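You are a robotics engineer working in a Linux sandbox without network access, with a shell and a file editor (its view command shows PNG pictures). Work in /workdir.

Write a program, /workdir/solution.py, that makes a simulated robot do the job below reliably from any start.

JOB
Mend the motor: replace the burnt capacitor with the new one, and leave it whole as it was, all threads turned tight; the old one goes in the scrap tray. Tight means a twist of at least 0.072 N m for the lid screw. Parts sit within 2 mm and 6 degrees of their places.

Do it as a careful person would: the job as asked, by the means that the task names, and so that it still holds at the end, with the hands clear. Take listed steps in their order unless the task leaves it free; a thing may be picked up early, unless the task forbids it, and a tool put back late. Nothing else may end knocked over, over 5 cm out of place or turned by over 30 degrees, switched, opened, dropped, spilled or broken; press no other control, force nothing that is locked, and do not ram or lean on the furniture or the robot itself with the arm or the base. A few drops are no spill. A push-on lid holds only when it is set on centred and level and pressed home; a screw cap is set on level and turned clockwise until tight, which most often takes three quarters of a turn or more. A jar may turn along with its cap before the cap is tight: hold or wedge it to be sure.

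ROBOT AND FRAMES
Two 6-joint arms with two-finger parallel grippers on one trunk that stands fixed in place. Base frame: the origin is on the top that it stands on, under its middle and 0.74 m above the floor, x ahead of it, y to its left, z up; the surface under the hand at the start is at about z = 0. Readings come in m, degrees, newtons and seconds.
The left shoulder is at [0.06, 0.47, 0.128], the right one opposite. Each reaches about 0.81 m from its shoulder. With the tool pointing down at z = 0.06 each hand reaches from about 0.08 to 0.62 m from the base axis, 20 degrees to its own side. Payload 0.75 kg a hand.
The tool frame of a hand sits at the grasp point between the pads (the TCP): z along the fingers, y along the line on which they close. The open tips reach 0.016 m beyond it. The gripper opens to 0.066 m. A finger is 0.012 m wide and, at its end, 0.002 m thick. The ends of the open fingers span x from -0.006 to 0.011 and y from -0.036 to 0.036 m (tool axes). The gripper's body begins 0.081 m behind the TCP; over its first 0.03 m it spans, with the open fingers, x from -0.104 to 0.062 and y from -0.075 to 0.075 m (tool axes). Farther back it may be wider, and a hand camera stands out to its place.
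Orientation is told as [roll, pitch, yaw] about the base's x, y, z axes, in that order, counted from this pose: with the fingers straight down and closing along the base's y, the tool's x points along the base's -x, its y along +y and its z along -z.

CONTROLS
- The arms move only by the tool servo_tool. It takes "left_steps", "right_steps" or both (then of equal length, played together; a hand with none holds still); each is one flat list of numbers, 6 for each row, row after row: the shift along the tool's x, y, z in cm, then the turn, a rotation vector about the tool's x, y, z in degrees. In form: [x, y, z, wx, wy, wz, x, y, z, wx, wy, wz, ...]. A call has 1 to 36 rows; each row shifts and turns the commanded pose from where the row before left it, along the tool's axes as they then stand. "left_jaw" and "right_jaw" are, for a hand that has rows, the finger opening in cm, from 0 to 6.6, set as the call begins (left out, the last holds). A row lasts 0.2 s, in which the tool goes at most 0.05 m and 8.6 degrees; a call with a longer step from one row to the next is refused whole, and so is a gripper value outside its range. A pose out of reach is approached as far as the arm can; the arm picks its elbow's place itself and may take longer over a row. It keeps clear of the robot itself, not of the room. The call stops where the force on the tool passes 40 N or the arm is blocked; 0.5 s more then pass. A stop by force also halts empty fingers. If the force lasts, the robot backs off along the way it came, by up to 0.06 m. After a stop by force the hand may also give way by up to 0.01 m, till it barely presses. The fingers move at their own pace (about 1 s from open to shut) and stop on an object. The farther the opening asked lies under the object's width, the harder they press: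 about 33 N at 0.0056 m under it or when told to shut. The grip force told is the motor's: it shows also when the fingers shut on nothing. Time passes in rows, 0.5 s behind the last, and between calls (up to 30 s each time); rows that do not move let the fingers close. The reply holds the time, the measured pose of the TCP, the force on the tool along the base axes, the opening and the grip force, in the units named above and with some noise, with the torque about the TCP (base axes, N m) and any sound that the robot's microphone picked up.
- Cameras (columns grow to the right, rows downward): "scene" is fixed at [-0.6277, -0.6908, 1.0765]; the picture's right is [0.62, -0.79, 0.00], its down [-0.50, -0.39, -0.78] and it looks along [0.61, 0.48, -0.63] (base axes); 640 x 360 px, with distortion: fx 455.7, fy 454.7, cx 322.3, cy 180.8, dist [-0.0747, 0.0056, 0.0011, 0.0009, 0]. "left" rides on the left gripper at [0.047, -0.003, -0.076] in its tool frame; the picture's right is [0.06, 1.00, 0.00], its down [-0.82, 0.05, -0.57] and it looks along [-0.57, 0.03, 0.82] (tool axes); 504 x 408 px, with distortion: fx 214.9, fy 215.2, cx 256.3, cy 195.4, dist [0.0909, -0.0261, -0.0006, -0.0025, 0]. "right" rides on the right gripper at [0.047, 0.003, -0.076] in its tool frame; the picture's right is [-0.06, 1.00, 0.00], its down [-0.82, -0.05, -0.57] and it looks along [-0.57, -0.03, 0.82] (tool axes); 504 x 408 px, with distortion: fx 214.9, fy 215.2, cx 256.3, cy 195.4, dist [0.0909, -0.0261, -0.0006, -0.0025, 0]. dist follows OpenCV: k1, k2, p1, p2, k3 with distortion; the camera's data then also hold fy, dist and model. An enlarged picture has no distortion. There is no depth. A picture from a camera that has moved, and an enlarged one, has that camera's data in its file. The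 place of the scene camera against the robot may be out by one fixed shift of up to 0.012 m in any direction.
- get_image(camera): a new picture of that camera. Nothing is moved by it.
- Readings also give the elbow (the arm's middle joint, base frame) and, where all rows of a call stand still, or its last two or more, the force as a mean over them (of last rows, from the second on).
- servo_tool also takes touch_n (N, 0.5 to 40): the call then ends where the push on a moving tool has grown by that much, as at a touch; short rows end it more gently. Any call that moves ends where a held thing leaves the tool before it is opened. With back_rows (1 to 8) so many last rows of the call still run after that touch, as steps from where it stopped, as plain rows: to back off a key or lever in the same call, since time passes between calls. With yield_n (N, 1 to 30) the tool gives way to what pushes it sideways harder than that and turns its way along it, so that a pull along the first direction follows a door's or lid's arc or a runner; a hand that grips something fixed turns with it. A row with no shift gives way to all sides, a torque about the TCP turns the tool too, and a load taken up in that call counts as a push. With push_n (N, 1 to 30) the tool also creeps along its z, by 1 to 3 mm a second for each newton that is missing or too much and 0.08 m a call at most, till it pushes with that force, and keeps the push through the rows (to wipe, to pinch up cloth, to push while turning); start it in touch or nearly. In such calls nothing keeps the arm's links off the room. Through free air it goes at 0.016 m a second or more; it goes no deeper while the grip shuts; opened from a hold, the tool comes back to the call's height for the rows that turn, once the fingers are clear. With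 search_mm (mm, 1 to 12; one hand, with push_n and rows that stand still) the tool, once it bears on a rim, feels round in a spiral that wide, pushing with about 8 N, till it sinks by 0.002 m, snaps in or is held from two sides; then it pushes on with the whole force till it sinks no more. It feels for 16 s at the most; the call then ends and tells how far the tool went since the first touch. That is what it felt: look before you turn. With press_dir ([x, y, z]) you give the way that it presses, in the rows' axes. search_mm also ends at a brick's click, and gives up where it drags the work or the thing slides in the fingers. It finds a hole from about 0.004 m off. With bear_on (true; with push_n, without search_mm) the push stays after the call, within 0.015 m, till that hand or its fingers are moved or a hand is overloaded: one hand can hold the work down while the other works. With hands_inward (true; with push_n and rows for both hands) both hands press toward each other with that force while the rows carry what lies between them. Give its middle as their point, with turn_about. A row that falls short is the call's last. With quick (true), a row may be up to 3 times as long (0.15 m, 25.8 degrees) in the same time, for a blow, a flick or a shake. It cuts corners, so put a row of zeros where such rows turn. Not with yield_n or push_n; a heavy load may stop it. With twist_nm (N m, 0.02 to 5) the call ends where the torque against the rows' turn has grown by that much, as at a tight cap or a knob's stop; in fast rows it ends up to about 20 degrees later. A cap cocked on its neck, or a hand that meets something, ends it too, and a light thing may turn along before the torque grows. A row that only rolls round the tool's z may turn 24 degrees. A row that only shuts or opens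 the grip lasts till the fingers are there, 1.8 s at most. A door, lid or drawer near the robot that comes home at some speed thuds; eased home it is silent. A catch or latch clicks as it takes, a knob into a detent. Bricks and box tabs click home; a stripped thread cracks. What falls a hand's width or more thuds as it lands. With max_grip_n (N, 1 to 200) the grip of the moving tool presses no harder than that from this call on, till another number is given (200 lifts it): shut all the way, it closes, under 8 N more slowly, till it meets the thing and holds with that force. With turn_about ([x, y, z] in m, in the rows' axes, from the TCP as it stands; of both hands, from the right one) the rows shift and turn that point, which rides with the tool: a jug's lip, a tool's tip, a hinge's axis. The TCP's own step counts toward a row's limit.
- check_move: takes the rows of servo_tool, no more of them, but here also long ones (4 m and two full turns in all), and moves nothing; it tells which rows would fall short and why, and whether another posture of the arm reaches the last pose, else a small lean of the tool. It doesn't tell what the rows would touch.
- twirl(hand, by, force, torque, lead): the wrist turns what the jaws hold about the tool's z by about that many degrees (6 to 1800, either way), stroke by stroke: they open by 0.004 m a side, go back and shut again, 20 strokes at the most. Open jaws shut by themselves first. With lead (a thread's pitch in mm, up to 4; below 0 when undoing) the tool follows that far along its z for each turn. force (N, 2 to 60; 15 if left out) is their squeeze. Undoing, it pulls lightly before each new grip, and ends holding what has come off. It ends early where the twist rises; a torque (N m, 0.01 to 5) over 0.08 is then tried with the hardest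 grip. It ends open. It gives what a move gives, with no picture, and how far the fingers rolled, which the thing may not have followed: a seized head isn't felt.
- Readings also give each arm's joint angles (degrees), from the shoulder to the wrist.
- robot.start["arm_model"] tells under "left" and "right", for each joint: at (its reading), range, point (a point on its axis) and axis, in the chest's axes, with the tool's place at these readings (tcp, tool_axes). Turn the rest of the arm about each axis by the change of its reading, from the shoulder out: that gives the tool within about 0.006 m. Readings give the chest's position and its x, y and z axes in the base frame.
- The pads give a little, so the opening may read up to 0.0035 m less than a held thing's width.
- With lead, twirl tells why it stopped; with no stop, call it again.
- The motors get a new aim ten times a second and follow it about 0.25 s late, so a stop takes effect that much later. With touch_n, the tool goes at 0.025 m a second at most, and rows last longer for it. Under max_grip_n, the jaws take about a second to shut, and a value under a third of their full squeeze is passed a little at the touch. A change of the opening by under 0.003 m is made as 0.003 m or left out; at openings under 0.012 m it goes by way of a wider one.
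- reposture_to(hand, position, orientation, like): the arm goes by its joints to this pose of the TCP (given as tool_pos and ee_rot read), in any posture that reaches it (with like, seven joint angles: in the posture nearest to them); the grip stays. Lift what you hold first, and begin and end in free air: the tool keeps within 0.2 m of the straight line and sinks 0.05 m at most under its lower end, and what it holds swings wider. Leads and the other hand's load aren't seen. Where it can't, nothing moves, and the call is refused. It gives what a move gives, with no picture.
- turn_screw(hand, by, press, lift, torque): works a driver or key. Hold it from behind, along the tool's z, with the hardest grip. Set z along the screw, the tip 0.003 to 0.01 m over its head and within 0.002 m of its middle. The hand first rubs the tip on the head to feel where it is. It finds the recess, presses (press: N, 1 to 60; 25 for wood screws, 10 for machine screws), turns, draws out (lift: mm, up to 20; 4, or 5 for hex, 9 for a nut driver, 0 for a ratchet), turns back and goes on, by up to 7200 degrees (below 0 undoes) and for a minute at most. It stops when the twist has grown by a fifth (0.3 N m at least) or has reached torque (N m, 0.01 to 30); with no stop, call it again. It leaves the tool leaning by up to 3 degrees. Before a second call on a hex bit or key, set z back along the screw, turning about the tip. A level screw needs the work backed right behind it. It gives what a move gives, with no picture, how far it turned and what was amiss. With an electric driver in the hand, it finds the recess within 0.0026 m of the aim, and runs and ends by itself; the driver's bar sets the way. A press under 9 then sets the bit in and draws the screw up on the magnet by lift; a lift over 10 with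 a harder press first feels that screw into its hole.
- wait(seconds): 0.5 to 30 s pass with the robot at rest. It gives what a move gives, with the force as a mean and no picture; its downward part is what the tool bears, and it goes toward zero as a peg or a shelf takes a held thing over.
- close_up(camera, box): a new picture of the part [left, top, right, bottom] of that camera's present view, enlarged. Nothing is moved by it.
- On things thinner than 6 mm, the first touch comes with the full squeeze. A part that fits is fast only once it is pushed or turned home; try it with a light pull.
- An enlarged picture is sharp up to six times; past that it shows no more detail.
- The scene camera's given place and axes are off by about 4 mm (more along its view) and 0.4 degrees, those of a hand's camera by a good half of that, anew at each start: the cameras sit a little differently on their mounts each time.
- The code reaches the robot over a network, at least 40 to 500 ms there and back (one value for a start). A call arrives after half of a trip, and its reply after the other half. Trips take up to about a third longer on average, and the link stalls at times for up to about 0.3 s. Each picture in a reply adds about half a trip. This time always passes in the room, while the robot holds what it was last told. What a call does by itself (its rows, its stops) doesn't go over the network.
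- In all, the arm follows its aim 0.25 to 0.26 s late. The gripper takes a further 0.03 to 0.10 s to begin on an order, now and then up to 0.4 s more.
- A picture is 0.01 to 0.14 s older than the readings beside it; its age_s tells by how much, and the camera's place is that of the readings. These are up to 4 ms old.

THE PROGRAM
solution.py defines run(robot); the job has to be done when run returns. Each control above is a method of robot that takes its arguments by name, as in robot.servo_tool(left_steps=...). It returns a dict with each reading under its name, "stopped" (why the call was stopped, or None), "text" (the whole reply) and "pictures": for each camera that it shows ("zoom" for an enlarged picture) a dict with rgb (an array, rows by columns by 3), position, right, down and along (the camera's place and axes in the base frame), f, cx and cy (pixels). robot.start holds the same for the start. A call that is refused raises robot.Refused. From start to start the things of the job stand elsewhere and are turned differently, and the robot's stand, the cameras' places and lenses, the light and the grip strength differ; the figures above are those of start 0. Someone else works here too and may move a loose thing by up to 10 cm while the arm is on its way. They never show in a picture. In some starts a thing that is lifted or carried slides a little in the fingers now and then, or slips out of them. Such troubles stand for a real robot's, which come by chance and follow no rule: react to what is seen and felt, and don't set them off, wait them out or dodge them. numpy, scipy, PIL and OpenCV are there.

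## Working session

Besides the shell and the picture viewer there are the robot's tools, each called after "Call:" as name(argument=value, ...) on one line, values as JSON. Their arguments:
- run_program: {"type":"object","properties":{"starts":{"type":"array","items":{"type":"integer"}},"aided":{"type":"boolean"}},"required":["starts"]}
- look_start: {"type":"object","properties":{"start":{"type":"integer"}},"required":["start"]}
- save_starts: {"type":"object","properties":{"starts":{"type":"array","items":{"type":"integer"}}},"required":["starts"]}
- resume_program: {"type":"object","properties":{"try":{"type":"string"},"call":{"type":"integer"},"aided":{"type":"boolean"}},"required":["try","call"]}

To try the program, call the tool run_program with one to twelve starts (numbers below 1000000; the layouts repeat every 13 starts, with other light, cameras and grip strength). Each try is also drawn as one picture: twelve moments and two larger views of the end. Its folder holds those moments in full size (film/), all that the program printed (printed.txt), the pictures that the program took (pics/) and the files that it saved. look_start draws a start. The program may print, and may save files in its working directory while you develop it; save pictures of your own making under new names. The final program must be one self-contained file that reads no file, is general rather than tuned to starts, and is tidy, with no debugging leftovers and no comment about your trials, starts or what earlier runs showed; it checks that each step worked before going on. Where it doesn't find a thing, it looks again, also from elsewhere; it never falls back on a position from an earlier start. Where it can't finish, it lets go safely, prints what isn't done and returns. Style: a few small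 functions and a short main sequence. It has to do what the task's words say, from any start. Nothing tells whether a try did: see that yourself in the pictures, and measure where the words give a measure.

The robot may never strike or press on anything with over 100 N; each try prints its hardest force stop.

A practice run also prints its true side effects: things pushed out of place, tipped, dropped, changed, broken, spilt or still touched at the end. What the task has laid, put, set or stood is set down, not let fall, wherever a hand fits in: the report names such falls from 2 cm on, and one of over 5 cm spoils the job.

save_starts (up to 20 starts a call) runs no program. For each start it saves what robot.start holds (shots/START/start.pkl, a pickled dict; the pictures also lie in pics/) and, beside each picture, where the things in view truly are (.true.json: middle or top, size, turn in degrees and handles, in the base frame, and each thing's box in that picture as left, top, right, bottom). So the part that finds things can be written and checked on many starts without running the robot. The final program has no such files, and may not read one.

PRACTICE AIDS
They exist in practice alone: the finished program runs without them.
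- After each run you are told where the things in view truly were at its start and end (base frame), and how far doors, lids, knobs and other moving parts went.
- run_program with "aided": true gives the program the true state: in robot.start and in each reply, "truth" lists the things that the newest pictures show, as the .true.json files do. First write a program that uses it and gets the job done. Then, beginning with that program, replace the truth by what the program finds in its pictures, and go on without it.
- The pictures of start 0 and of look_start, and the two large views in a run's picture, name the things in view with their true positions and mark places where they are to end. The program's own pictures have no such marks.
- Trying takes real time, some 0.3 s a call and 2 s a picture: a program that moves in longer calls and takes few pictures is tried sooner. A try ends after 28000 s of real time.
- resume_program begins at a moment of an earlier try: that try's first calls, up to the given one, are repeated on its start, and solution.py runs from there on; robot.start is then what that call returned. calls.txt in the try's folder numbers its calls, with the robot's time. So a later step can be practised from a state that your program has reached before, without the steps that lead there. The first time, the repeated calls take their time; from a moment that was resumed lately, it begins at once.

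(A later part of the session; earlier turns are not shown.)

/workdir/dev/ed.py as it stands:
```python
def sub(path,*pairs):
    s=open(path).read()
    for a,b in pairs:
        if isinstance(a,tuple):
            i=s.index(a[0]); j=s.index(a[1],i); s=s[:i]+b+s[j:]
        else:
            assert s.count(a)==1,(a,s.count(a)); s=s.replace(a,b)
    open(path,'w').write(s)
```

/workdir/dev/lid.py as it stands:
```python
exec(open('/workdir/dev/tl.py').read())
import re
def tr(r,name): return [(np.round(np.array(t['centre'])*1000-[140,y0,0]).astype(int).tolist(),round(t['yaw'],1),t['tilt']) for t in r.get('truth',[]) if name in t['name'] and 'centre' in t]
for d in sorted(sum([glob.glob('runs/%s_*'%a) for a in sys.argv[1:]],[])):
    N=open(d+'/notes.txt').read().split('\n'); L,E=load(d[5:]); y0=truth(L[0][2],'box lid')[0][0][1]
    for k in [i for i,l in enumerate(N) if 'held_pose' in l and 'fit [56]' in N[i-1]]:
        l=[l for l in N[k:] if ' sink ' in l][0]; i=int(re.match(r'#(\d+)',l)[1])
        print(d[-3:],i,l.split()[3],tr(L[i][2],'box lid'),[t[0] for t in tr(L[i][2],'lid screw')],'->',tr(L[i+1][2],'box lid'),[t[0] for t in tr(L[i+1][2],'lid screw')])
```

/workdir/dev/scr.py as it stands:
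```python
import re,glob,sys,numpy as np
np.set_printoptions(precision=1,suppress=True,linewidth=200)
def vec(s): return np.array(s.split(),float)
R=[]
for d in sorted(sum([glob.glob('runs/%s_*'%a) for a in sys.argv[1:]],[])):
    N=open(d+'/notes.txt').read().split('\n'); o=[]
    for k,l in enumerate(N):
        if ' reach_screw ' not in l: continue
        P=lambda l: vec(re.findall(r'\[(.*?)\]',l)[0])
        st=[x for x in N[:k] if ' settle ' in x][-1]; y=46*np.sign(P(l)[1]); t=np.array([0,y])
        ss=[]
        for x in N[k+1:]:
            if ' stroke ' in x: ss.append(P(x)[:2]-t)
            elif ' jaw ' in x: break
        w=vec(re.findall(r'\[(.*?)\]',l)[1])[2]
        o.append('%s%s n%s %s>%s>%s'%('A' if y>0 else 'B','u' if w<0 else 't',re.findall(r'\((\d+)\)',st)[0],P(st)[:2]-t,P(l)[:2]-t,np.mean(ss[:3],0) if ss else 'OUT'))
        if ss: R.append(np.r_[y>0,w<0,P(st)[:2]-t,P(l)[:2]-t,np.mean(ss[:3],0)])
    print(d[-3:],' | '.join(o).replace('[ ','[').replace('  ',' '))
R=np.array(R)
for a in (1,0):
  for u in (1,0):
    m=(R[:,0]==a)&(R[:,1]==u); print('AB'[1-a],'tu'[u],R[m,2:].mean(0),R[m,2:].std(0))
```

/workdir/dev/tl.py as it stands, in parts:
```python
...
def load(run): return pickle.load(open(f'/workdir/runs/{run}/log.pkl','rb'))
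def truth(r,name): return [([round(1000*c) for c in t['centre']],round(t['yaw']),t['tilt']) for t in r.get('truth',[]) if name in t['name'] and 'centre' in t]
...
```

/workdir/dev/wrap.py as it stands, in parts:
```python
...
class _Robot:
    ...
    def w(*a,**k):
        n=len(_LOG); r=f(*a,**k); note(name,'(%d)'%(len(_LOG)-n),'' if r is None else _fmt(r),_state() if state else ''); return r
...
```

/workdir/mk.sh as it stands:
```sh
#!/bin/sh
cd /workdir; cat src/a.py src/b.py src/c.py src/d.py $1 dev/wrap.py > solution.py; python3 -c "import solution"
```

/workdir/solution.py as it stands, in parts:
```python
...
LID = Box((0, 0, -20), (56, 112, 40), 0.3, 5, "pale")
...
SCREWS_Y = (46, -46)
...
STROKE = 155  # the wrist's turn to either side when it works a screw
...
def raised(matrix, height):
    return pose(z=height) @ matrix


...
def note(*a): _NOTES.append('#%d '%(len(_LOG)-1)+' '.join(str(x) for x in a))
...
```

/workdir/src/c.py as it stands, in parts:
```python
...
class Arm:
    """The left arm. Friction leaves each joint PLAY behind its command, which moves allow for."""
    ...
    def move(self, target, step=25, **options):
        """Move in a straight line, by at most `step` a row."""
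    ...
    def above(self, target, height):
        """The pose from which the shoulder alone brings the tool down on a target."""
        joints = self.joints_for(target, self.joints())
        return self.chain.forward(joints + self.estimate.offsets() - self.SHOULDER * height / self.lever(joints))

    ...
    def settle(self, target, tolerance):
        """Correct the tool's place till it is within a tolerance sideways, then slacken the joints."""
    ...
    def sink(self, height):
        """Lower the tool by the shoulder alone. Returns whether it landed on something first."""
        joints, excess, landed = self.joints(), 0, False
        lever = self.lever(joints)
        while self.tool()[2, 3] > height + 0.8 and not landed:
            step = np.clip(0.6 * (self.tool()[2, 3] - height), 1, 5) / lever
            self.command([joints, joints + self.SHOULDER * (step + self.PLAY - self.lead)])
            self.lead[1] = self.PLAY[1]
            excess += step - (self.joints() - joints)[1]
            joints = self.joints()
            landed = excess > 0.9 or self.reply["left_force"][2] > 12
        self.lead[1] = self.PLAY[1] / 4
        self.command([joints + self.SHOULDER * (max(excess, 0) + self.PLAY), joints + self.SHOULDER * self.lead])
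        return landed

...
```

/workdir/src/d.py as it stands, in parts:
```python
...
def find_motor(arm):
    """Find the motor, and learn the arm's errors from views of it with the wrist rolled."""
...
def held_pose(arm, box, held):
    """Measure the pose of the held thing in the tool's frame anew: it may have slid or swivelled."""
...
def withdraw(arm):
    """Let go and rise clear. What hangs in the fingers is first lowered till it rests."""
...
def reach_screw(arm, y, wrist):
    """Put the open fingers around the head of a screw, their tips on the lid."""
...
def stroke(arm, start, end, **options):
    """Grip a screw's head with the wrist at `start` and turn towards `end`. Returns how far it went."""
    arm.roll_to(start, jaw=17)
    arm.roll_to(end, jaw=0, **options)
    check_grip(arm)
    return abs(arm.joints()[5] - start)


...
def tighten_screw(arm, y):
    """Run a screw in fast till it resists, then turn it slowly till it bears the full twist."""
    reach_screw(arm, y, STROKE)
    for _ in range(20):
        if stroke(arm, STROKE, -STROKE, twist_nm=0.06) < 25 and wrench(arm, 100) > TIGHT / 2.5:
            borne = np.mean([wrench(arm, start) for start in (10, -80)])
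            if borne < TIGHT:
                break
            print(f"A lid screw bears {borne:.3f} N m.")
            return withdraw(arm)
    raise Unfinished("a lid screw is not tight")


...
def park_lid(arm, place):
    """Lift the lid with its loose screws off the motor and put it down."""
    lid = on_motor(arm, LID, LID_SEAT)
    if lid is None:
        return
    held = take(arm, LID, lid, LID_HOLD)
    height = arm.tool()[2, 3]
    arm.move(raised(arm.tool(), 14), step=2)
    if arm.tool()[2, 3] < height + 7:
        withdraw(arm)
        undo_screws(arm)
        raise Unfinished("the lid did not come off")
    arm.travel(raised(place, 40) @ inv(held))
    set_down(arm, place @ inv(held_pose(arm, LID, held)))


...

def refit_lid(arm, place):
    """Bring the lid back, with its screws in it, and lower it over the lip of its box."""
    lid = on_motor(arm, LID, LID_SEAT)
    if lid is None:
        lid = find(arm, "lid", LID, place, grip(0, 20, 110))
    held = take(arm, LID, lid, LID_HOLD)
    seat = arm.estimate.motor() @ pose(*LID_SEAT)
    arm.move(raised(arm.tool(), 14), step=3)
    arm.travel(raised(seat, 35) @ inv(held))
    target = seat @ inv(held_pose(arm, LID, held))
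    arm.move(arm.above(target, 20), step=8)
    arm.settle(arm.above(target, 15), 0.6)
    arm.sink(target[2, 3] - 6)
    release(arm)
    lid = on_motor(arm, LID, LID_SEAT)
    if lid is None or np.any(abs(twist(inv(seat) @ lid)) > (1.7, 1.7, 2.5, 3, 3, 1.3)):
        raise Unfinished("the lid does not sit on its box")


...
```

```bash
cd /workdir; python3 dev/lid.py 046 | cut -c1-170; sed -n '/fit_new_capacitor/,/refit_lid/p' runs/046_start401/notes.txt | cut -c1-170
```

```text
400 126 False [([141, -87, 20], -90.0, 0)] [[141, -41, 27]] -> [([141, -87, 20], -90.0, 0)] [[141, -41, 27]]
400 273 True [([0, 0, 142], -90.0, 0)] [[0, 46, 152], [0, -46, 152]] -> [([0, 0, 142], -90.0, 0)] [[0, 46, 152], [0, -46, 152]]
401 130 False [([143, -91, 20], -90.0, 0)] [[143, -45, 27]] -> [([143, -91, 20], -90.0, 0)] [[143, -45, 27]]
401 235 False [([0, 3, 148], -86.0, 1)] [[-4, 49, 154], [-2, -37, 172]] -> [([0, 3, 146], -87.0, 0)] [[-2, 49, 153], [-13, -43, 168]]
401 277 True [([0, 0, 142], -90.0, 0)] [[0, 46, 152], [-16, -45, 164]] -> [([0, 0, 142], -90.0, 0)] [[0, 46, 152], [-16, -44, 164]]
402 130 False [([147, -88, 20], -90.0, 0)] [[148, -43, 27]] -> [([147, -88, 20], -90.0, 0)] [[148, -43, 27]]
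402 242 True [([1, -1, 146], -89.0, 0)] [[1, 44, 153], [3, -48, 153]] -> [([-1, 0, 142], -90.0, 0)] [[0, 46, 152], [0, -46, 152]]
403 129 False [([144, -88, 20], -90.0, 0)] [[144, -43, 27]] -> [([144, -88, 20], -90.0, 0)] [[144, -43, 27]]
403 258 True [([-1, 1, 145], -91.0, 1)] [[0, 46, 152], [-6, -46, 153]] -> [([0, 1, 142], -90.0, 0)] [[0, 46, 152], [0, -46, 152]]
404 133 False [([143, -90, 20], -90.0, 0)] [[143, -45, 27]] -> [([143, -90, 20], -90.0, 0)] [[143, -45, 27]]
404 239 True [([0, 0, 142], -90.0, 0)] [[0, 46, 152], [0, -46, 152]] -> [([0, 0, 142], -90.0, 0)] [[0, 46, 152], [0, -46, 152]]
405 128 False [([142, -89, 20], -90.0, 0)] [[143, -43, 27]] -> [([142, -89, 20], -90.0, 0)] [[143, -43, 27]]
405 233 True [([0, 1, 142], -90.0, 0)] [[0, 47, 152], [0, -45, 152]] -> [([0, 1, 142], -90.0, 0)] [[0, 47, 152], [0, -45, 152]]
406 133 False [([148, -89, 20], -89.0, 0)] [[147, -43, 27]] -> [([148, -89, 20], -89.0, 0)] [[147, -43, 27]]
406 260 True [([0, 0, 142], -90.0, 0)] [[0, 46, 152], [0, -46, 152]] -> [([0, 0, 142], -90.0, 0)] [[0, 46, 152], [0, -46, 152]]
407 135 False [([146, -89, 20], -90.0, 0)] [[146, -44, 27]] -> [([146, -89, 20], -90.0, 0)] [[146, -44, 27]]
407 254 True [([0, 1, 142], -90.0, 0)] [[0, 46, 152], [0, -46, 152]] -> [([0, 1, 142], -90.0, 0)] [[0, 46, 152], [0, -46, 152]]
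408 131 False [([143, -89, 20], -90.0, 0)] [[144, -44, 27]] -> [([143, -89, 20], -90.0, 0)] [[144, -44, 27]]
408 242 True [([0, 1, 142], -90.0, 0)] [[0, 46, 152], [0, -46, 152]] -> [([0, 1, 142], -90.0, 0)] [[0, 46, 152], [0, -46, 152]]
409 128 False [([144, -89, 20], -90.0, 0)] [[144, -44, 27]] -> [([144, -89, 20], -90.0, 0)] [[144, -44, 27]]
409 228 True [([0, 1, 142], -90.0, 0)] [[0, 46, 152], [0, -46, 152]] -> [([0, 1, 142], -90.0, 0)] [[0, 46, 152], [0, -46, 152]]
410 133 False [([146, -87, 20], -90.0, 0)] [[146, -41, 27]] -> [([146, -87, 20], -90.0, 0)] [[146, -41, 27]]
410 241 True [([2, 1, 146], -90.0, 0)] [[3, 47, 153], [3, -45, 153]] -> [([3, 0, 144], -90.0, 4)] [[4, 46, 153], [3, -45, 153]]
410 283 True [([0, 0, 142], -90.0, 0)] [[0, 46, 152], [0, -46, 152]] -> [([0, 0, 142], -90.0, 0)] [[0, 46, 152], [0, -46, 152]]
411 141 False [([144, -92, 20], -90.0, 0)] [[144, -46, 27]] -> [([144, -92, 20], -90.0, 0)] [[144, -46, 27]]
411 235 True [([0, 0, 142], -90.0, 0)] [[0, 46, 152], [0, -46, 152]] -> [([0, 0, 142], -90.0, 0)] [[0, 46, 152], [0, -46, 152]]
#192 fit_new_capacitor (45)  t364 [  1.3  11.4 219. ] [-12.    0.8   3. ] F[-0.7, 1.0, -2.4] w46.8
#195   fit [150] [0.8] moved [-0.  -0.1  0.3 -0.  -0.  -0. ]
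#195   fit [56] [0.49] moved [5.2 0.2 6.8 1.8 7.7 0.2]
#195 on_motor (3)  
#199 spot (0) ([274.4   4.7  40.3   0.    0.1  -0.8] 1.000) 
#199 find (4) [274.4   4.7  40.    0.    0.   -0.8] 
#204   fit [56] [1.] moved [-0.1 -0.1  0.2  0.  -0.  -0. ]
#207 settle (3)  t386 [146.2 -76.5  58.8] [-2.9 -1.3  0.1] F[-1.1, 0.2, 0.1] w65.8
#215 sink (8) False t394 [143.4 -71.6  28.1] [0.1 0.3 0.2] F[-0.1, 0.4, 0.6] w65.8
#216 jaw (1)  t396 [143.6 -71.9  28.2] [0.  0.3 0.1] F[-0.1, 0.9, -0.1] w54.8
#216 take (17) [-19.7  -0.1 -12.  126.9 127.3  -0.4] t396 [143.6 -71.9  28.2] [0.  0.3 0.1] F[-0.1, 0.9, -0.1] w54.8
#222   fit [56] [0.87] moved [ 0.5  0.1 -0.  -0.3  0.  -0. ]
#222 held_pose (2) [-19.6   0.4 -11.9 126.8 127.2  -0. ] 
#229 settle (6)  t416 [ -0.7  20.7 164.1] [-2.  -0.2  0.2] F[-0.2, 3.3, -2.3] w54.8
#235 sink (6) False t423 [ -0.2  18.8 143.9] [1.4 0.4 0.3] F[0.9, 1.7, -3.3] w55.6
#236 jaw (1)  t424 [ -0.3  19.1 144.3] [1.6 0.5 0.3] F[-0.5, 2.4, -1.8] w65.6
#240   fit [150] [0.79] moved [ 0.2 -0.1  0.4 -0.  -0.   0. ]
#240   fit [56] [0.93] moved [0.4 2.3 3.  0.1 0.6 3.2]
#240 on_motor (4) [132.2 100.5 165.    0.1   0.6   2.5] 
#241 jaw (1)  t430 [  1.4  31.  230.8] [-0.4  0.   0.1] F[0.8, -4.3, 0.7] w65.6
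#245   fit [150] [0.8] moved [-0.   0.3  0.   0.   0.  -0. ]
#245   fit [56] [0.92] moved [0.4 2.4 3.1 0.1 0.5 3.2]
#245 on_motor (3) [132.2 100.6 165.1   0.1   0.5   2.5] 
#249   fit [56] [0.92] moved [-0.   0.1 -0.1 -0.2 -0.1  0. ]
#251 settle (2)  t442 [ -2.1  25.4 180.3] [-4.4 -0.5  3.3] F[-0.7, 0.6, 0.0] w65.6
#259 sink (8) False t451 [ -0.   22.9 154.7] [-0.2  0.4  3.4] F[-0.4, -0.1, 0.1] w65.6
#260 jaw (1)  t453 [ -0.   22.9 154.8] [-0.2  0.4  3.4] F[-0.2, -0.1, 0.1] w54.8
#260 take (15) [ -20.4   -0.9  -10.2 -127.1 -127.4    0.2] t453 [ -0.   22.9 154.8] [-0.2  0.4  3.4] F[-0.2, -0.1, 0.1] w54.8
#266   fit [56] [0.85] moved [ 1.3 -0.1  0.2 -0.1 -0.3 -0.1]
#266 held_pose (2) [-20.5   0.3 -10.4 126.8 127.3  -0.4] 
#271 settle (4)  t467 [ -0.5  21.6 166.1] [-2.2 -0.1  0.2] F[0.1, 2.2, -1.1] w54.8
#277 sink (6) True t474 [  0.4  20.1 150.9] [0.2 0.5 0.2] F[-0.2, 0.8, -1.2] w54.8
#278 jaw (1)  t475 [  0.5  20.  151. ] [0.2 0.5 0.2] F[0.2, -0.8, 0.0] w66.0
#282   fit [150] [0.79] moved [ 0.1  0.1  0.2 -0.  -0.  -0. ]
#282   fit [56] [0.9] moved [-0.5 -0.7  0.3  1.5 -0.6  0.2]
#282 on_motor (4) [131.3  97.6 162.3   1.5  -0.6  -0.5] 
#282 refit_lid (40)  t479 [ -0.6  30.  233.3] [ 0.1 -0.   0.2] F[-0.2, -1.4, -3.6] w66.0
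```

```bash
cd /workdir && python3 - <<'EOF'
exec(open('/workdir/dev/tl.py').read())
for run,a,b in (('046_start401',226,238),('046_start403',252,260),('046_start402',237,244)):
  L,E=load(run); print(run)
  for i in range(a,b):
    n,k,r=L[i]
    if 'left_tool_pos' in r: print(i,r['t'],np.round(np.array(r['left_tool_pos'])*1000,1),r['left_force'],round(r['left_gripper_width']*1000,1),truth(r,'box lid'),[t[0]+[t[2]] for t in truth(r,'lid screw')],(r['stopped'] or '')[:30])
EOF
```

```text
046_start401
226 411.9 [139.9 115.2 164.7] [-0.4, 1.7, -1.0] 54.8 [([139, 100, 158], -90, 2)] [[139, 147, 163, 2], [138, 55, 166, 2]] 
227 413.4 [139.3 117.2 166. ] [1.2, -5.0, 1.1] 54.8 [([139, 102, 159], -90, 2)] [[138, 148, 164, 2], [138, 57, 168, 2]] 
228 414.9 [139.9 116.4 165. ] [-0.8, 3.9, -1.5] 54.8 [([139, 101, 158], -90, 2)] [[139, 148, 163, 2], [139, 56, 167, 2]] 
229 416.0 [139.7 116.  164.3] [-0.2, 3.3, -2.3] 54.8 [([139, 101, 157], -90, 2)] [[139, 147, 163, 2], [139, 55, 166, 2]] 
230 417.1 [140.1 116.  160.1] [-0.3, 2.9, -0.1] 54.8 [([139, 101, 153], -90, 1)] [[139, 147, 159, 1], [139, 55, 161, 1]] 
231 418.2 [140.3 115.2 154.6] [-0.7, 1.8, -1.2] 54.8 [([139, 100, 147], -90, 1)] [[135, 149, 154, 1], [139, 55, 155, 1]] 
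232 419.7 [142.5 115.  150.3] [-0.2, 4.3, -0.2] 56.0 [([143, 106, 157], -85, 13)] [[137, 155, 153, 11], [147, 138, 173, 98]] 
233 420.8 [142.3 114.8 148.9] [0.7, 4.8, 2.5] 56.0 [([143, 106, 155], -85, 12)] [[137, 155, 153, 10], [150, 137, 172, 97]] 
234 421.9 [141.4 114.2 144.8] [-0.1, 3.2, -0.9] 55.6 [([142, 104, 150], -86, 5)] [[136, 152, 153, 4], [149, 133, 171, 90]] 
235 423.0 [140.2 114.1 143.9] [0.9, 1.7, -3.3] 55.6 [([140, 103, 148], -86, 1)] [[136, 149, 154, 1], [138, 63, 172, 84]] 
236 424.3 [140.1 114.4 144.3] [-0.5, 2.4, -1.8] 65.6 [([140, 103, 146], -87, 0)] [[138, 149, 153, 0], [127, 57, 168, 90]] 
237 425.8 [139.7 115.2 211.5] [-0.1, 1.1, -1.7] 65.6 [([140, 103, 146], -87, 0)] [[138, 149, 153, 0], [127, 57, 168, 90]] 
046_start403
252 391.0 [138.6  69.8 166.8] [-0.1, -0.3, 1.4] 54.7 [([139, 51, 158], -90, 2)] [[139, 96, 163, 2], [138, 4, 167, 2]] 
253 391.9 [138.3  69.4 166.1] [-0.5, 2.8, -1.9] 54.7 [([139, 51, 157], -90, 2)] [[139, 96, 163, 2], [138, 4, 166, 2]] 
254 392.8 [138.7  69.1 162.1] [-0.6, 2.2, -1.6] 54.7 [([139, 50, 153], -90, 1)] [[139, 96, 159, 1], [138, 4, 161, 1]] 
255 393.7 [138.7  68.7 157. ] [-0.8, 2.6, -0.2] 54.7 [([139, 50, 148], -90, 1)] [[139, 95, 154, 1], [138, 3, 156, 1]] 
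256 394.6 [139.   68.6 154.5] [0.1, 5.1, 3.4] 54.7 [([139, 50, 146], -90, 1)] [[140, 96, 152, 0], [136, 2, 153, 1]] 
257 395.5 [138.8  68.7 154. ] [-0.1, 3.9, 10.0] 55.5 [([139, 50, 145], -90, 1)] [[140, 96, 152, 0], [138, 2, 153, 1]] 
258 396.4 [138.9  68.5 153.7] [1.4, 0.0, -0.3] 55.1 [([139, 51, 145], -91, 1)] [[140, 96, 152, 0], [134, 4, 153, 2]] 
259 397.5 [138.4  68.4 153.8] [0.1, -0.2, -0.7] 66.1 [([140, 51, 142], -90, 0)] [[140, 96, 152, 0], [140, 4, 152, 0]] 
046_start402
237 353.5 [144.6 120.8 166.1] [-1.0, 3.5, -1.7] 55.1 [([141, 101, 156], -89, 2)] [[141, 146, 162, 2], [142, 54, 164, 2]] 
238 354.3 [144.9 120.  166.1] [-0.3, 1.3, -0.5] 55.1 [([141, 100, 156], -89, 2)] [[141, 145, 162, 2], [142, 53, 165, 2]] 
239 355.1 [145.  119.5 162.2] [-0.5, 1.7, -0.5] 55.1 [([141, 99, 152], -89, 1)] [[141, 145, 158, 1], [143, 53, 160, 1]] 
240 356.1 [145.  119.  158.3] [0.2, 1.4, 0.3] 55.1 [([141, 99, 148], -89, 1)] [[141, 144, 154, 1], [143, 52, 155, 1]] 
241 356.9 [145.1 118.8 157. ] [-0.4, 4.8, 10.0] 55.1 [([141, 99, 146], -89, 0)] [[142, 144, 153, 0], [143, 52, 153, 0]] 
242 357.7 [145.2 119.  157. ] [0.0, -0.2, 0.0] 55.1 [([141, 99, 146], -89, 0)] [[141, 144, 153, 0], [143, 52, 153, 0]] 
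243 358.7 [144.8 119.1 157.1] [0.5, -1.6, -0.2] 65.9 [([139, 100, 142], -90, 0)] [[140, 146, 152, 0], [140, 54, 152, 0]] 
```

```bash
cd /workdir && sed -n '/scrap_old_capacitor (/,/plug_in (/p' runs/046_start400/notes.txt | cut -c1-170; for s in 400 401 402 403 404 405 406 407 408 409 410 411; do echo -n "$s: "; grep -E " wrench | reach_screw " runs/046_start$s/notes.txt | awk '{ if ($2=="wrench") printf "%s ", $4; else printf "| "}'; echo; done; python3 dev/scr.py 046 | tail -4
```

```text
#143 scrap_old_capacitor (36)  t239 [  3.3 194.5 136.5] [-0.3 -0.3  0.1] F[0.5, 0.3, -3.2] w65.8
#144 jaw (1)  t240 [  3.4 194.2 136.9] [-0.3 -0.3  0.1] F[0.6, -0.1, -3.0] w65.8
#149 spot (0) ([ 148.3 -137.2   48.6    0.     0.1   -0.8] 0.941) 
#149 find (5) [ 148.3 -137.2   50.     0.     0.    -0.8] 
#154   fit [20] [1.] moved [ 0.1  0.2 -1.4  0.  -0.   0. ]
#165 settle (11)  t267 [  15.3 -189.5   75.2] [-14.7  -0.5  -0.8] F[0.6, -7.4, 0.0] w65.8
#170 sink (5) True t271 [  14.7 -188.6   66.2] [-13.7  -0.3  -0.8] F[-0.1, 1.5, -0.5] w65.8
#171 jaw (1)  t273 [  15.2 -189.3   67.3] [-13.8  -0.5  -0.9] F[-0.5, 5.2, -2.0] w0.0
#172 jaw (1)  t274 [  15.2 -189.4   67.5] [-13.9  -0.5  -0.9] F[-0.4, 5.2, -1.9] w14.0
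#175 jaw (1)  t281 [  11.4 -160.5  206.4] [-14.6  -1.2  -4.5] F[-1.0, 1.8, -2.9] w65.6
#180 spot (0) ([ 148.3 -137.4   48.7    0.    -0.     0.3] 0.985) 
#180 find (5) [ 148.3 -137.4   50.     0.     0.     0.3] 
#185   fit [20] [0.98] moved [ 0.3  0.  -1.3 -0.  -0.1 -0.7]
#191 settle (6)  t299 [  16.  -189.4   72.1] [-14.5  -0.5  -0.2] F[-0.7, -0.9, -2.1] w65.6
#200 sink (9) False t306 [  15.8 -186.8   42. ] [-11.8  -0.   -0.1] F[-1.4, 7.8, -2.2] w65.6
#201 jaw (1)  t308 [  15.8 -186.9   42.1] [-11.9  -0.   -0.1] F[0.2, 0.0, 0.3] w18.8
#201 take (21) [   1.9   -0.6   -7.1 -121.1 -120.9   12.7] t308 [  15.8 -186.9   42.1] [-11.9  -0.   -0.1] F[0.2, 0.0, 0.3] w18.8
#207   fit [20] [0.89] moved [ 0.4  1.2 -0.8 -1.4 -0.3 -0.7]
#207 held_pose (2) [   3.3   -0.2   -6.5 -121.3 -122.6   11.5] 
#215 settle (8)  t325 [  0.2  10.9 166.9] [-11.7  -0.2   0.2] F[1.2, -3.0, -0.1] w18.8
#223 sink (8) True t332 [  1.    9.3 152.9] [-9.8  0.2  0.2] F[0.7, -0.7, 3.6] w18.8
#224    TEXT the left tool went since the first touch: [-0.0001, 0.0007, -0.0031] | heard: snap | stopped in row 5 (left hand): it sank and bears again, or is held from t
#225 lean (1)  t347 [  1.3   9.9 148.9] [-11.4   0.1   0.3] F[0.7, 4.4, 22.7] w18.8
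#226 lean (1)  t349 [  1.1   9.8 148.8] [-11.4   0.    0.2] F[0.4, -1.2, -7.3] w18.8
#227 jaw (1)  t350 [  0.3  10.6 148.9] [-11.2   0.1   0.1] F[0.6, 1.6, -2.3] w32.8
#227 plug_in (25)  t350 [  0.3  10.6 148.9] [-11.2   0.1   0.1] F[0.6, 1.6, -2.3] w32.8
400: | | | 0.082 0.102 0.094 | 0.087 0.078 0.090 
401: | | | 0.086 0.079 0.072 | | | 
402: | | | 0.072 0.077 0.076 | 0.075 0.081 0.072 
403: | | | 0.079 0.086 0.082 | 0.081 0.081 0.077 
404: | | | 0.089 0.086 0.096 | 0.082 0.085 0.077 
405: | | | 0.070 0.087 0.074 | 0.085 0.084 0.096 
406: | | | 0.085 0.084 0.090 | 0.077 0.071 0.046 | 0.073 0.070 0.073 | 0.075 0.070 0.094 
407: | | | 0.072 0.071 0.069 | 0.064 0.080 0.106 | 0.090 0.098 0.080 
408: | | | 0.091 0.097 0.098 | 0.071 0.075 0.072 
409: | | | 0.069 0.072 0.076 | 0.083 0.095 0.078 
410: | | | 0.094 0.095 0.100 | 0.102 0.090 0.084 
411: | | | 0.099 0.095 0.091 | 0.088 0.083 0.100 
A u [-0.3  1.1 -0.2 -0.2  0.  -0.2] [0.7 0.4 0.7 0.5 0.5 0.6]
A t [-0.5  1.1 -0.1 -0.3  0.  -0.2] [0.4 0.4 0.5 0.6 0.6 0.4]
B u [-0.3  0.9 -0.1 -0.2 -0.  -0. ] [0.3 0.6 0.4 0.5 0.5 0.8]
B t [-0.3  1.2 -0.1  0.1 -0.1 -0.2] [0.3 0.4 0.4 0.6 0.6 0.5]
```

```bash
cd /workdir && cat > dev/snk.py <<'EOF'
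exec(open('/workdir/dev/tl.py').read())
import re
for d in sorted(sum([glob.glob('runs/%s*'%a) for a in sys.argv[1:]],[])):
    N=open(d+'/notes.txt').read(); L,E=load(d[5:]); o=[]
    for m in re.finditer(r'#(\d+) sink \((\d+)\) (\w+) t\d+ \[(.*?)\]',N):
        i,n=int(m[1]),int(m[2]); F=[L[j][2]['left_force'][2] for j in range(i-n+1,i)]
        if not F: continue
        o.append('%s%.0f'%(m[3][0],F[-1]) if m[3]=='True' else 'f%.0f'%max(F))
    print(d[-3:],*o)
EOF
python3 dev/snk.py 046 042; python3 - <<'EOF'
exec(open('/workdir/dev/tl.py').read())
L,E=load('046_start400')
for i in list(range(163,172))+list(range(190,201)):
    n,k,r=L[i]; print(i,np.round(np.array(r['left_tool_pos'])*1000,1),r['left_joint angles'],r['left_force'],(np.reshape(k['left_steps'],(-1,6)).sum(0)*[10,10,10,1,1,1]).round(1))
EOF
```

```text
300 T13 T10 f1 f1 f2 T12 T12 f2 f-0 T14 T15
301 T8 T11 f2 f1 f2 T8 f2 f2 f0 f1 T12 T12
302 T11 T14 f2 f1 f1 f2 T12 T12 f3 f-1 T9 T11 T7
303 T10 T12 T9 f2 f2 f2 T7 T12 f1 f1 T9 T7
304 T12 T13 f2 f2 f2 T11 f1 f1 f2 f1
305 T14 T10 f1 f2 f2 T12 f3 f0 T9 T15
306 T11 T10 T16 f1 f2 f1 T17 f2 f0 T9 T6
307 T13 T7 f1 f2 f3 T12 T12 f2 f2 f-0 f2 T8 T12 T8
308 T15 T9 f2 f1 f2 T12 f2 f0 T16 T15
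309 T15 T5 f2 f0 f2 T12 f3 f1 T9 T9
310 T13 T12 f2 f2 f3 T13 T11 f2 f2 T10 T13
311 T15 T14 f2 f1 f1 T13 f1 f-0 T13 T13
400 T10 T7 f2 f2 T1 f2 T14 f2 T9 T12 T15
401 T12 T11 f1 f2 f1 T14 f2 f2 f1 T8 T14 T11 T9 T9
402 T12 T13 f1 f2 f3 T7 f3 T10 T16 T10
403 T11 T11 f2 f2 T-1 T9 T15 T10 f2 T10 T9 T8 T7
404 T14 T11 f2 f1 f2 T14 f2 T10 T16 T16
405 T8 T12 f1 f3 f3 T14 f1 T10 T12 T11
406 T11 T9 f1 f1 f2 T13 T14 T11 f2 T8 T10 T11 T10 T11
407 T12 T8 f1 f3 f2 T16 T12 T10 f2 T7 T9 T10 T9
408 T15 T13 f2 f1 f2 T13 T15 T1 T12 T11 T12
409 T15 T11 f2 f1 f2 T9 f2 T10 T15 T10
410 T11 T8 f1 f1 f2 T9 f2 T12 f2 T11 T10 T12
411 T12 T8 T10 f2 f2 f1 T12 f2 T10 T12 T16
163 [ 157.5 -137.7   63.2] [81.2, 51.1, 0.0, 41.3, -0.9, 74.7, -12.2] [-0.4, 1.5, -2.3] [-2.8  0.7 -5.7 -0.1 -0.4 -0. ]
164 [ 157.9 -139.1   68.9] [81.2, 51.0, 0.0, 40.4, -1.0, 75.2, -12.2] [1.7, -1.3, -1.2] [-0.6  1.4 -1.7 -0.4 -0.1  0.1]
165 [ 158.  -139.2   69.3] [81.2, 51.0, 0.0, 40.4, -1.0, 75.2, -12.2] [0.6, -7.4, 0.0] [ 0.7  0.1  1.3  0.1  0.1 -0.1]
166 [ 157.9 -139.2   67. ] [81.2, 51.0, 0.0, 40.8, -1.0, 74.8, -12.2] [-1.4, 8.5, -0.6] [ 8.1 -2.2 23.   0.5  2.2  0. ]
167 [ 157.6 -138.3   62.5] [81.2, 51.4, 0.0, 40.8, -1.0, 74.9, -12.2] [-1.5, 7.8, -1.0] [ 1.6 -0.4  4.7  0.1  0.5  0. ]
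168 [ 157.4 -138.2   60. ] [81.2, 51.7, 0.0, 40.8, -1.0, 74.9, -12.2] [0.4, 4.1, 0.5] [ 1.6 -0.4  4.7  0.1  0.5  0. ]
169 [ 157.5 -138.3   55.7] [81.2, 51.9, 0.0, 41.1, -1.0, 74.4, -12.2] [-0.1, -2.0, 0.7] [ 1.6 -0.4  4.7  0.1  0.5  0. ]
170 [ 157.4 -138.2   60.4] [81.2, 52.0, 0.0, 40.0, -1.0, 75.6, -12.2] [-0.1, 1.5, -0.5] [ -5.5   1.5 -16.9  -0.4  -1.6  -0. ]
171 [ 157.9 -138.9   61.5] [81.2, 52.0, 0.0, 39.8, -1.1, 75.6, -12.2] [-0.5, 5.2, -2.0] [0. 0. 0. 0. 0. 0.]
190 [ 158.6 -139.1   65.9] [81.1, 51.2, 0.0, 40.6, -1.1, 74.9, -11.6] [0.7, -6.9, -0.8] [ -4.8   2.6 -15.8  -0.8  -1.8   0.1]
191 [ 158.7 -139.1   66.2] [81.1, 51.2, 0.0, 40.5, -1.1, 74.9, -11.6] [-0.7, -0.9, -2.1] [-0.9 -0.8 -1.3  0.1 -0.1 -0. ]
192 [ 159.1 -139.6   66. ] [81.1, 51.2, 0.0, 40.7, -1.2, 74.7, -11.6] [1.7, -3.8, 1.9] [ 8.2 -2.1 23.   0.5  2.2  0. ]
193 [ 158.8 -138.2   59.5] [81.1, 51.9, 0.0, 40.3, -1.1, 75.3, -11.6] [-0.7, 9.8, -1.7] [ 1.6 -0.4  4.7  0.1  0.5  0. ]
194 [ 159.1 -139.4   58. ] [81.1, 52.2, 0.0, 40.2, -1.1, 74.9, -11.6] [0.5, -3.3, 1.3] [ 1.6 -0.4  4.7  0.1  0.5  0. ]
195 [ 158.7 -137.6   49.3] [81.1, 53.0, 0.0, 40.1, -1.2, 75.2, -11.6] [-1.1, 10.4, -1.3] [ 1.6 -0.4  4.8  0.1  0.5  0. ]
196 [ 158.7 -137.7   47.2] [81.1, 53.2, 0.0, 40.1, -1.1, 75.1, -11.6] [-1.3, 3.6, 1.4] [ 1.6 -0.4  4.8  0.1  0.5  0. ]
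197 [ 159.4 -137.2   42.4] [81.1, 53.5, 0.0, 40.5, -1.3, 74.7, -11.6] [-0.3, 2.2, 0.4] [ 1.6 -0.4  4.7  0.1  0.5  0. ]
198 [ 159.4 -137.5   42.2] [81.1, 53.5, 0.0, 40.5, -1.3, 74.6, -11.5] [0.0, -2.2, 1.9] [ 0.7 -0.2  2.   0.   0.2  0. ]
199 [ 158.6 -136.    35.6] [81.1, 54.1, 0.0, 40.3, -1.1, 74.9, -11.5] [-1.7, 6.3, -0.8] [ 0.6 -0.2  1.9  0.   0.2  0. ]
200 [ 158.5 -136.2   36.3] [81.1, 54.2, 0.0, 40.2, -1.1, 75.0, -11.5] [-1.4, 7.8, -2.2] [-2.7  0.7 -8.3 -0.2 -0.8 -0. ]
```

```bash
cd /workdir && cat > dev/tq.py <<'EOF'
exec(open('/workdir/dev/tl.py').read())
import re
R=[]
for d in sorted(sum([glob.glob('runs/%s*'%a) for a in sys.argv[1:]],[])):
    N=open(d+'/notes.txt').read(); L,E=load(d[5:]); w=[];g=[];y=[];fz=[]
    for m in re.finditer(r'#(\d+) wrench \((\d+)\) ([\d.-]+)',N):
        i,n=int(m[1]),int(m[2]); 
        if float(m[3])<0.03: continue
        w.append(float(m[3])); g.append(L[i-2][2]['left_grasp_force']); fz.append(np.mean([L[j][2]['left_force'][2] for j in range(i-16,i)]))
        def yaw(r):
            s=truth(r,'lid screw'); p=r['left_tool_pos'][1]*1000; s=[t for t in s if abs(t[0][1]-p)<25]
            return s[0][1] if s else np.nan
        y.append((yaw(L[i-n][2])-yaw(L[i][2])+180)%360-180)
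    if w: print(d[-3:],'grip %.1f Fz %.1f mean %.3f'%(np.mean(g),np.mean(fz),np.mean(w)),'turned',np.array(y)); R.append((np.mean(g),np.mean(fz),np.mean(w)))
print(np.corrcoef(np.transpose(R)))
EOF
python3 dev/tq.py 042 046
```

```text
300 grip 32.9 Fz 8.4 mean 0.094 turned [3 3 1 4 3 2]
301 grip 32.8 Fz 7.6 mean 0.076 turned [21  6  2  1  1  0]
302 grip 32.9 Fz 7.1 mean 0.082 turned [ 1  1  0  1  1  2 18  1  0]
303 grip 32.9 Fz 6.1 mean 0.077 turned [1 0 1 1 2 1]
305 grip 32.9 Fz 7.4 mean 0.080 turned [7 2 2 3 3 2]
306 grip 32.2 Fz 7.3 mean 0.082 turned [2 2 3 8 3 2]
307 grip 33.0 Fz 7.3 mean 0.082 turned [0 1 1 1 0 0 0 1 0]
308 grip 33.0 Fz 8.1 mean 0.083 turned [16  2  2 10  4  1]
309 grip 28.9 Fz 7.7 mean 0.085 turned [15  2  3 10  3  2]
310 grip 28.9 Fz 7.8 mean 0.081 turned [5 2 1 9 3 1]
311 grip 33.0 Fz 8.0 mean 0.077 turned [2 2 2 2 2 1]
400 grip 33.0 Fz 6.9 mean 0.089 turned [1 1 1 1 0 1]
401 grip 33.1 Fz 9.0 mean 0.079 turned [11  3  2]
402 grip 33.1 Fz 7.9 mean 0.075 turned [5 2 2 1 1 0]
403 grip 33.1 Fz 6.5 mean 0.081 turned [12  2  2  8  2  2]
404 grip 33.0 Fz 8.5 mean 0.086 turned [7 2 2 5 4 2]
405 grip 30.0 Fz 7.6 mean 0.083 turned [1 1 1 1 0 1]
406 grip 32.9 Fz 7.6 mean 0.076 turned [ 1  1  1  4  3  1  6  2  2 10  3  2]
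407 grip 33.0 Fz 7.2 mean 0.081 turned [6 2 2 2 1 2 0 1 1]
408 grip 30.9 Fz 8.0 mean 0.084 turned [2 2 2 9 2 2]
409 grip 32.9 Fz 8.0 mean 0.079 turned [8 2 1 2 3 1]
410 grip 32.9 Fz 7.7 mean 0.094 turned [2 3 3 0 4 0]
411 grip 33.0 Fz 8.4 mean 0.093 turned [8 3 2 8 3 2]
[[ 1.   -0.04 -0.03]
 [-0.04  1.    0.23]
 [-0.03  0.23  1.  ]]
```

```bash
cd /workdir && python3 - <<'EOF'
exec(open('dev/ed.py').read())
sub('src/c.py',('''            landed = excess > 0.9 or self.reply["left_force"][2] > 12
''','''            force = self.reply["left_force"][2]
            landed = force > 12 or excess > (0.9 if force > 4 else 2)
'''))
sub('src/d.py',(('def refit_lid','    lid = on_motor'),'''def refit_lid(arm, place):
    """Hold the lid just over its seat, so that the loose screws hang free, and let it settle."""
'''),
('''    target = seat @ inv(held_pose(arm, LID, held))
    arm.move(arm.above(target, 20), step=8)
    arm.settle(arm.above(target, 15), 0.6)
    arm.sink(target[2, 3] - 6)
''','''    target = raised(seat, 6.5) @ inv(held_pose(arm, LID, held))
    arm.move(arm.above(target, 14), step=8)
    arm.settle(arm.above(target, 10), 0.6)
    arm.sink(target[2, 3])
'''))
EOF
cat > dev/e.py <<'EOF'

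def yaw(arm,y):
    s=[t for t in arm.reply.get('truth',[]) if t['name']=='lid screw' and abs(t['centre'][1]*1000-(arm.estimate.state[19]+y))<25]
    return int(s[0]['yaw']) if s else 999
_w=wrench
def dev_run(robot):
    global wrench
    arm=Arm(robot); find_motor(arm)
    for y in SCREWS_Y:
        o=[]
        def wrench(arm,s):
            o.append(yaw(arm,y)); r=_w(arm,s); o.append('(%.3f)'%r); return r
        reach_screw(arm,y,-STROKE); o.append(yaw(arm,y)); stroke(arm,-STROKE,STROKE); o.append(yaw(arm,y)); stroke(arm,-STROKE,0); withdraw(arm)
        try: tighten_screw(arm,y)
        except Unfinished as e: o.append('LOW'); withdraw(arm)
        o.append(yaw(arm,y)); note('RES',*o)
EOF
./mk.sh dev/e.py; sed -i 's/print(f"A lid screw bears/note(f"A lid screw bears/' solution.py
```

```text
(no output)
```

Call:
run_program(starts=[301,303,311,402,406,409,401,410], aided=true)

```text
start 301: the program ran to its end; ended at 292 s after 230 calls; force stops 0; side effects: none; picture: runs/047_start301/film.png
truly, at the start (base frame, m): terminal box lid middle [0.14, 0.1, 0.142], turned -90.0 degrees; new capacitor middle [0.156, -0.083, 0.034], turned -90.0 degrees; scrap top [0.09, 0.293, 0.004], turned -81.0 degrees; leaflet middle [0.378, 0.391, 0.133], turned -103.0 degrees; scrap tray middle [0.09, 0.293, 0.015], turned -81.0 degrees; returned motor middle [0.14, 0.092, 0.072], turned -90.0 degrees
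truly, at the end (base frame, m): terminal box lid middle [0.14, 0.1, 0.142], turned -90.0 degrees; new capacitor middle [0.156, -0.083, 0.034], turned -90.0 degrees; lid screw middle [0.14, 0.054, 0.149], turned -108.0 degrees; scrap top [0.09, 0.293, 0.004], turned -81.0 degrees; returned motor middle [0.14, 0.092, 0.072], turned -90.0 degrees; stubby screwdriver middle [0.011, -0.123, 0.017], turned 67.0 degrees; scrap tray middle [0.09, 0.293, 0.015], turned -81.0 degrees; leaflet middle [0.378, 0.391, 0.133], turned -103.0 degrees

start 303: the program ran to its end; ended at 307 s after 240 calls; force stops 0; side effects: none; picture: runs/047_start303/film.png
truly, at the start (base frame, m): terminal box lid middle [0.14, 0.05, 0.142], turned -90.0 degrees; new capacitor middle [0.156, -0.133, 0.034], turned -90.0 degrees; scrap top [0.12, 0.258, 0.004], turned -49.0 degrees; leaflet middle [0.429, 0.317, 0.133], turned -76.0 degrees; returned motor middle [0.14, 0.042, 0.072], turned -90.0 degrees; scrap tray middle [0.12, 0.258, 0.015], turned -49.0 degrees
truly, at the end (base frame, m): terminal box lid middle [0.14, 0.05, 0.142], turned -90.0 degrees; new capacitor middle [0.156, -0.133, 0.034], turned -90.0 degrees; lid screw middle [0.14, 0.004, 0.149], turned -106.0 degrees; scrap top [0.12, 0.258, 0.004], turned -49.0 degrees; returned motor middle [0.14, 0.042, 0.072], turned -90.0 degrees; stubby screwdriver middle [0.058, -0.123, 0.017], turned 85.0 degrees; scrap tray middle [0.12, 0.258, 0.015], turned -49.0 degrees; leaflet middle [0.429, 0.317, 0.133], turned -76.0 degrees

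start 311: the program ran to its end; ended at 288 s after 224 calls; force stops 0; side effects: none; picture: runs/047_start311/film.png
truly, at the start (base frame, m): terminal box lid middle [0.14, 0.1, 0.142], turned -90.0 degrees; new capacitor middle [0.156, -0.083, 0.034], turned -90.0 degrees; scrap top [0.069, 0.292, 0.004], turned -97.0 degrees; leaflet middle [0.363, 0.442, 0.133], turned -91.0 degrees; scrap tray middle [0.069, 0.292, 0.015], turned -97.0 degrees; returned motor middle [0.14, 0.092, 0.072], turned -90.0 degrees
truly, at the end (base frame, m): terminal box lid middle [0.14, 0.1, 0.142], turned -90.0 degrees; new capacitor middle [0.156, -0.083, 0.034], turned -90.0 degrees; lid screw middle [0.14, 0.054, 0.149], turned -107.0 degrees; scrap top [0.069, 0.292, 0.004], turned -97.0 degrees; returned motor middle [0.14, 0.092, 0.072], turned -90.0 degrees; stubby screwdriver middle [0.033, -0.117, 0.017], turned 49.0 degrees; scrap tray middle [0.069, 0.292, 0.015], turned -97.0 degrees

start 402: the program ran to its end; ended at 284 s after 225 calls; force stops 0; side effects: none; picture: runs/047_start402/film.png
truly, at the start (base frame, m): terminal box lid middle [0.14, 0.1, 0.142], turned -90.0 degrees; new capacitor middle [0.156, -0.083, 0.034], turned -90.0 degrees; scrap top [0.069, 0.292, 0.004], turned -97.0 degrees; leaflet middle [0.363, 0.442, 0.133], turned -91.0 degrees; scrap tray middle [0.069, 0.292, 0.015], turned -97.0 degrees
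truly, at the end (base frame, m): terminal box lid middle [0.14, 0.1, 0.142], turned -90.0 degrees; new capacitor middle [0.156, -0.083, 0.034], turned -90.0 degrees; lid screw middle [0.14, 0.054, 0.149], turned -106.0 degrees; scrap top [0.069, 0.292, 0.004], turned -97.0 degrees; returned motor middle [0.14, 0.092, 0.072], turned -90.0 degrees; stubby screwdriver middle [0.033, -0.117, 0.017], turned 49.0 degrees; scrap tray middle [0.069, 0.292, 0.015], turned -97.0 degrees

start 406: the program ran to its end; ended at 330 s after 237 calls; force stops 0; side effects: none; picture: runs/047_start406/film.png
truly, at the start (base frame, m): terminal box lid middle [0.14, 0.1, 0.142], turned -90.0 degrees; new capacitor middle [0.156, -0.083, 0.034], turned -90.0 degrees; scrap top [0.273, 0.29, 0.004], turned -59.0 degrees; leaflet middle [0.469, 0.287, 0.133], turned -89.0 degrees; scrap tray middle [0.273, 0.29, 0.015], turned -59.0 degrees; returned motor middle [0.14, 0.092, 0.072], turned -90.0 degrees
truly, at the end (base frame, m): terminal box lid middle [0.14, 0.1, 0.142], turned -90.0 degrees; new capacitor middle [0.156, -0.083, 0.034], turned -90.0 degrees; lid screw middle [0.14, 0.054, 0.149], turned -108.0 degrees; returned motor middle [0.14, 0.092, 0.072], turned -90.0 degrees; stubby screwdriver middle [-0.044, -0.109, 0.017], turned 71.0 degrees; scrap tray middle [0.273, 0.29, 0.015], turned -59.0 degrees; leaflet middle [0.469, 0.287, 0.133], turned -89.0 degrees

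start 409: the program ran to its end; ended at 291 s after 231 calls; force stops 0; side effects: none; picture: runs/047_start409/film.png
truly, at the start (base frame, m): terminal box lid middle [0.14, 0.1, 0.142], turned -90.0 degrees; new capacitor middle [0.156, -0.083, 0.034], turned -90.0 degrees; scrap top [0.194, 0.303, 0.004], turned -80.0 degrees; leaflet middle [0.417, 0.333, 0.133], turned -94.0 degrees; scrap tray middle [0.194, 0.303, 0.015], turned -80.0 degrees; returned motor middle [0.14, 0.092, 0.072], turned -90.0 degrees
truly, at the end (base frame, m): terminal box lid middle [0.14, 0.1, 0.142], turned -90.0 degrees; new capacitor middle [0.156, -0.083, 0.034], turned -90.0 degrees; lid screw middle [0.14, 0.054, 0.149], turned -107.0 degrees; scrap top [0.194, 0.303, 0.004], turned -80.0 degrees; returned motor middle [0.14, 0.092, 0.072], turned -90.0 degrees; stubby screwdriver middle [0.031, -0.157, 0.017], turned 110.0 degrees; scrap tray middle [0.194, 0.303, 0.015], turned -80.0 degrees; leaflet middle [0.417, 0.333, 0.133], turned -94.0 degrees

start 401: the program ran to its end; ended at 368 s after 235 calls; force stops 0; side effects: none; picture: runs/047_start401/film.png
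truly, at the start (base frame, m): terminal box lid middle [0.14, 0.1, 0.142], turned -90.0 degrees; new capacitor middle [0.156, -0.083, 0.034], turned -90.0 degrees; scrap top [0.252, 0.365, 0.004], turned -83.0 degrees; leaflet middle [0.471, 0.328, 0.133], turned -88.0 degrees; scrap tray middle [0.252, 0.365, 0.015], turned -83.0 degrees; returned motor middle [0.14, 0.092, 0.072], turned -90.0 degrees
truly, at the end (base frame, m): terminal box lid middle [0.14, 0.1, 0.142], turned -90.0 degrees; new capacitor middle [0.156, -0.083, 0.034], turned -90.0 degrees; lid screw middle [0.14, 0.054, 0.149], turned -106.0 degrees; scrap top [0.252, 0.365, 0.004], turned -83.0 degrees; returned motor middle [0.14, 0.092, 0.072], turned -90.0 degrees; stubby screwdriver middle [0.043, -0.111, 0.017], turned 110.0 degrees; scrap tray middle [0.252, 0.365, 0.015], turned -83.0 degrees; leaflet middle [0.471, 0.328, 0.133], turned -88.0 degrees

start 410: the program ran to its end; ended at 345 s after 253 calls; force stops 0; side effects: none; picture: runs/047_start410/film.png
truly, at the start (base frame, m): terminal box lid middle [0.14, 0.1, 0.142], turned -90.0 degrees; new capacitor middle [0.156, -0.083, 0.034], turned -90.0 degrees; scrap top [0.209, 0.351, 0.004], turned -100.0 degrees; leaflet middle [0.436, 0.286, 0.133], turned -82.0 degrees; scrap tray middle [0.209, 0.351, 0.015], turned -100.0 degrees; returned motor middle [0.14, 0.092, 0.072], turned -90.0 degrees
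truly, at the end (base frame, m): terminal box lid middle [0.14, 0.1, 0.142], turned -90.0 degrees; new capacitor middle [0.156, -0.083, 0.034], turned -90.0 degrees; lid screw middle [0.14, 0.054, 0.149], turned -100.0 degrees; scrap top [0.209, 0.351, 0.004], turned -100.0 degrees; returned motor middle [0.14, 0.092, 0.072], turned -90.0 degrees; stubby screwdriver middle [0.05, -0.101, 0.017], turned 84.0 degrees; scrap tray middle [0.209, 0.351, 0.015], turned -100.0 degrees; leaflet middle [0.436, 0.286, 0.133], turned -82.0 degrees
```

```bash
cd /workdir && grep RES runs/047*/notes.txt | sed 's/runs.047_start//; s/.notes.txt:#[0-9]* RES//'
```

```text
301 -90 -143 -95 (0.086) -100 (0.095) -103 (0.081) -106
301 -90 -141 -96 (0.086) -103 (0.074) -107 (0.077) -108
303 -90 -142 -78 (0.070) -100 (0.071) -103 LOW -105
303 -90 -141 -78 (0.073) -99 (0.090) -103 (0.076) -106
311 -90 -141 -96 (0.089) -102 (0.085) -104 (0.075) -108
311 -90 -141 -100 (0.095) -103 (0.072) -106 LOW -107
401 -90 -143 -92 (0.079) -99 (0.084) -102 (0.078) -104
401 -90 -141 -77 (0.084) -101 (0.071) -104 (0.079) -106
402 -90 -143 -74 (0.074) -93 (0.093) -102 LOW -104
402 -90 -141 -80 (0.069) -97 (0.096) -103 (0.092) -106
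406 -90 -145 -84 (0.097) -103 (0.081) -106 (0.074) -109
406 -90 -141 -100 (0.096) -105 (0.070) -108 LOW -108
409 -90 -141 -74 (0.089) -97 (0.092) -103 (0.079) -106
409 -90 -141 -80 (0.073) -101 (0.096) -104 (0.079) -107
410 -90 -142 0 (0.021) -40 (0.033) -68 (0.014) -97 (0.030) LOW -125
410 -90 -141 -81 (0.085) -95 (0.094) -98 (0.093) -100
```

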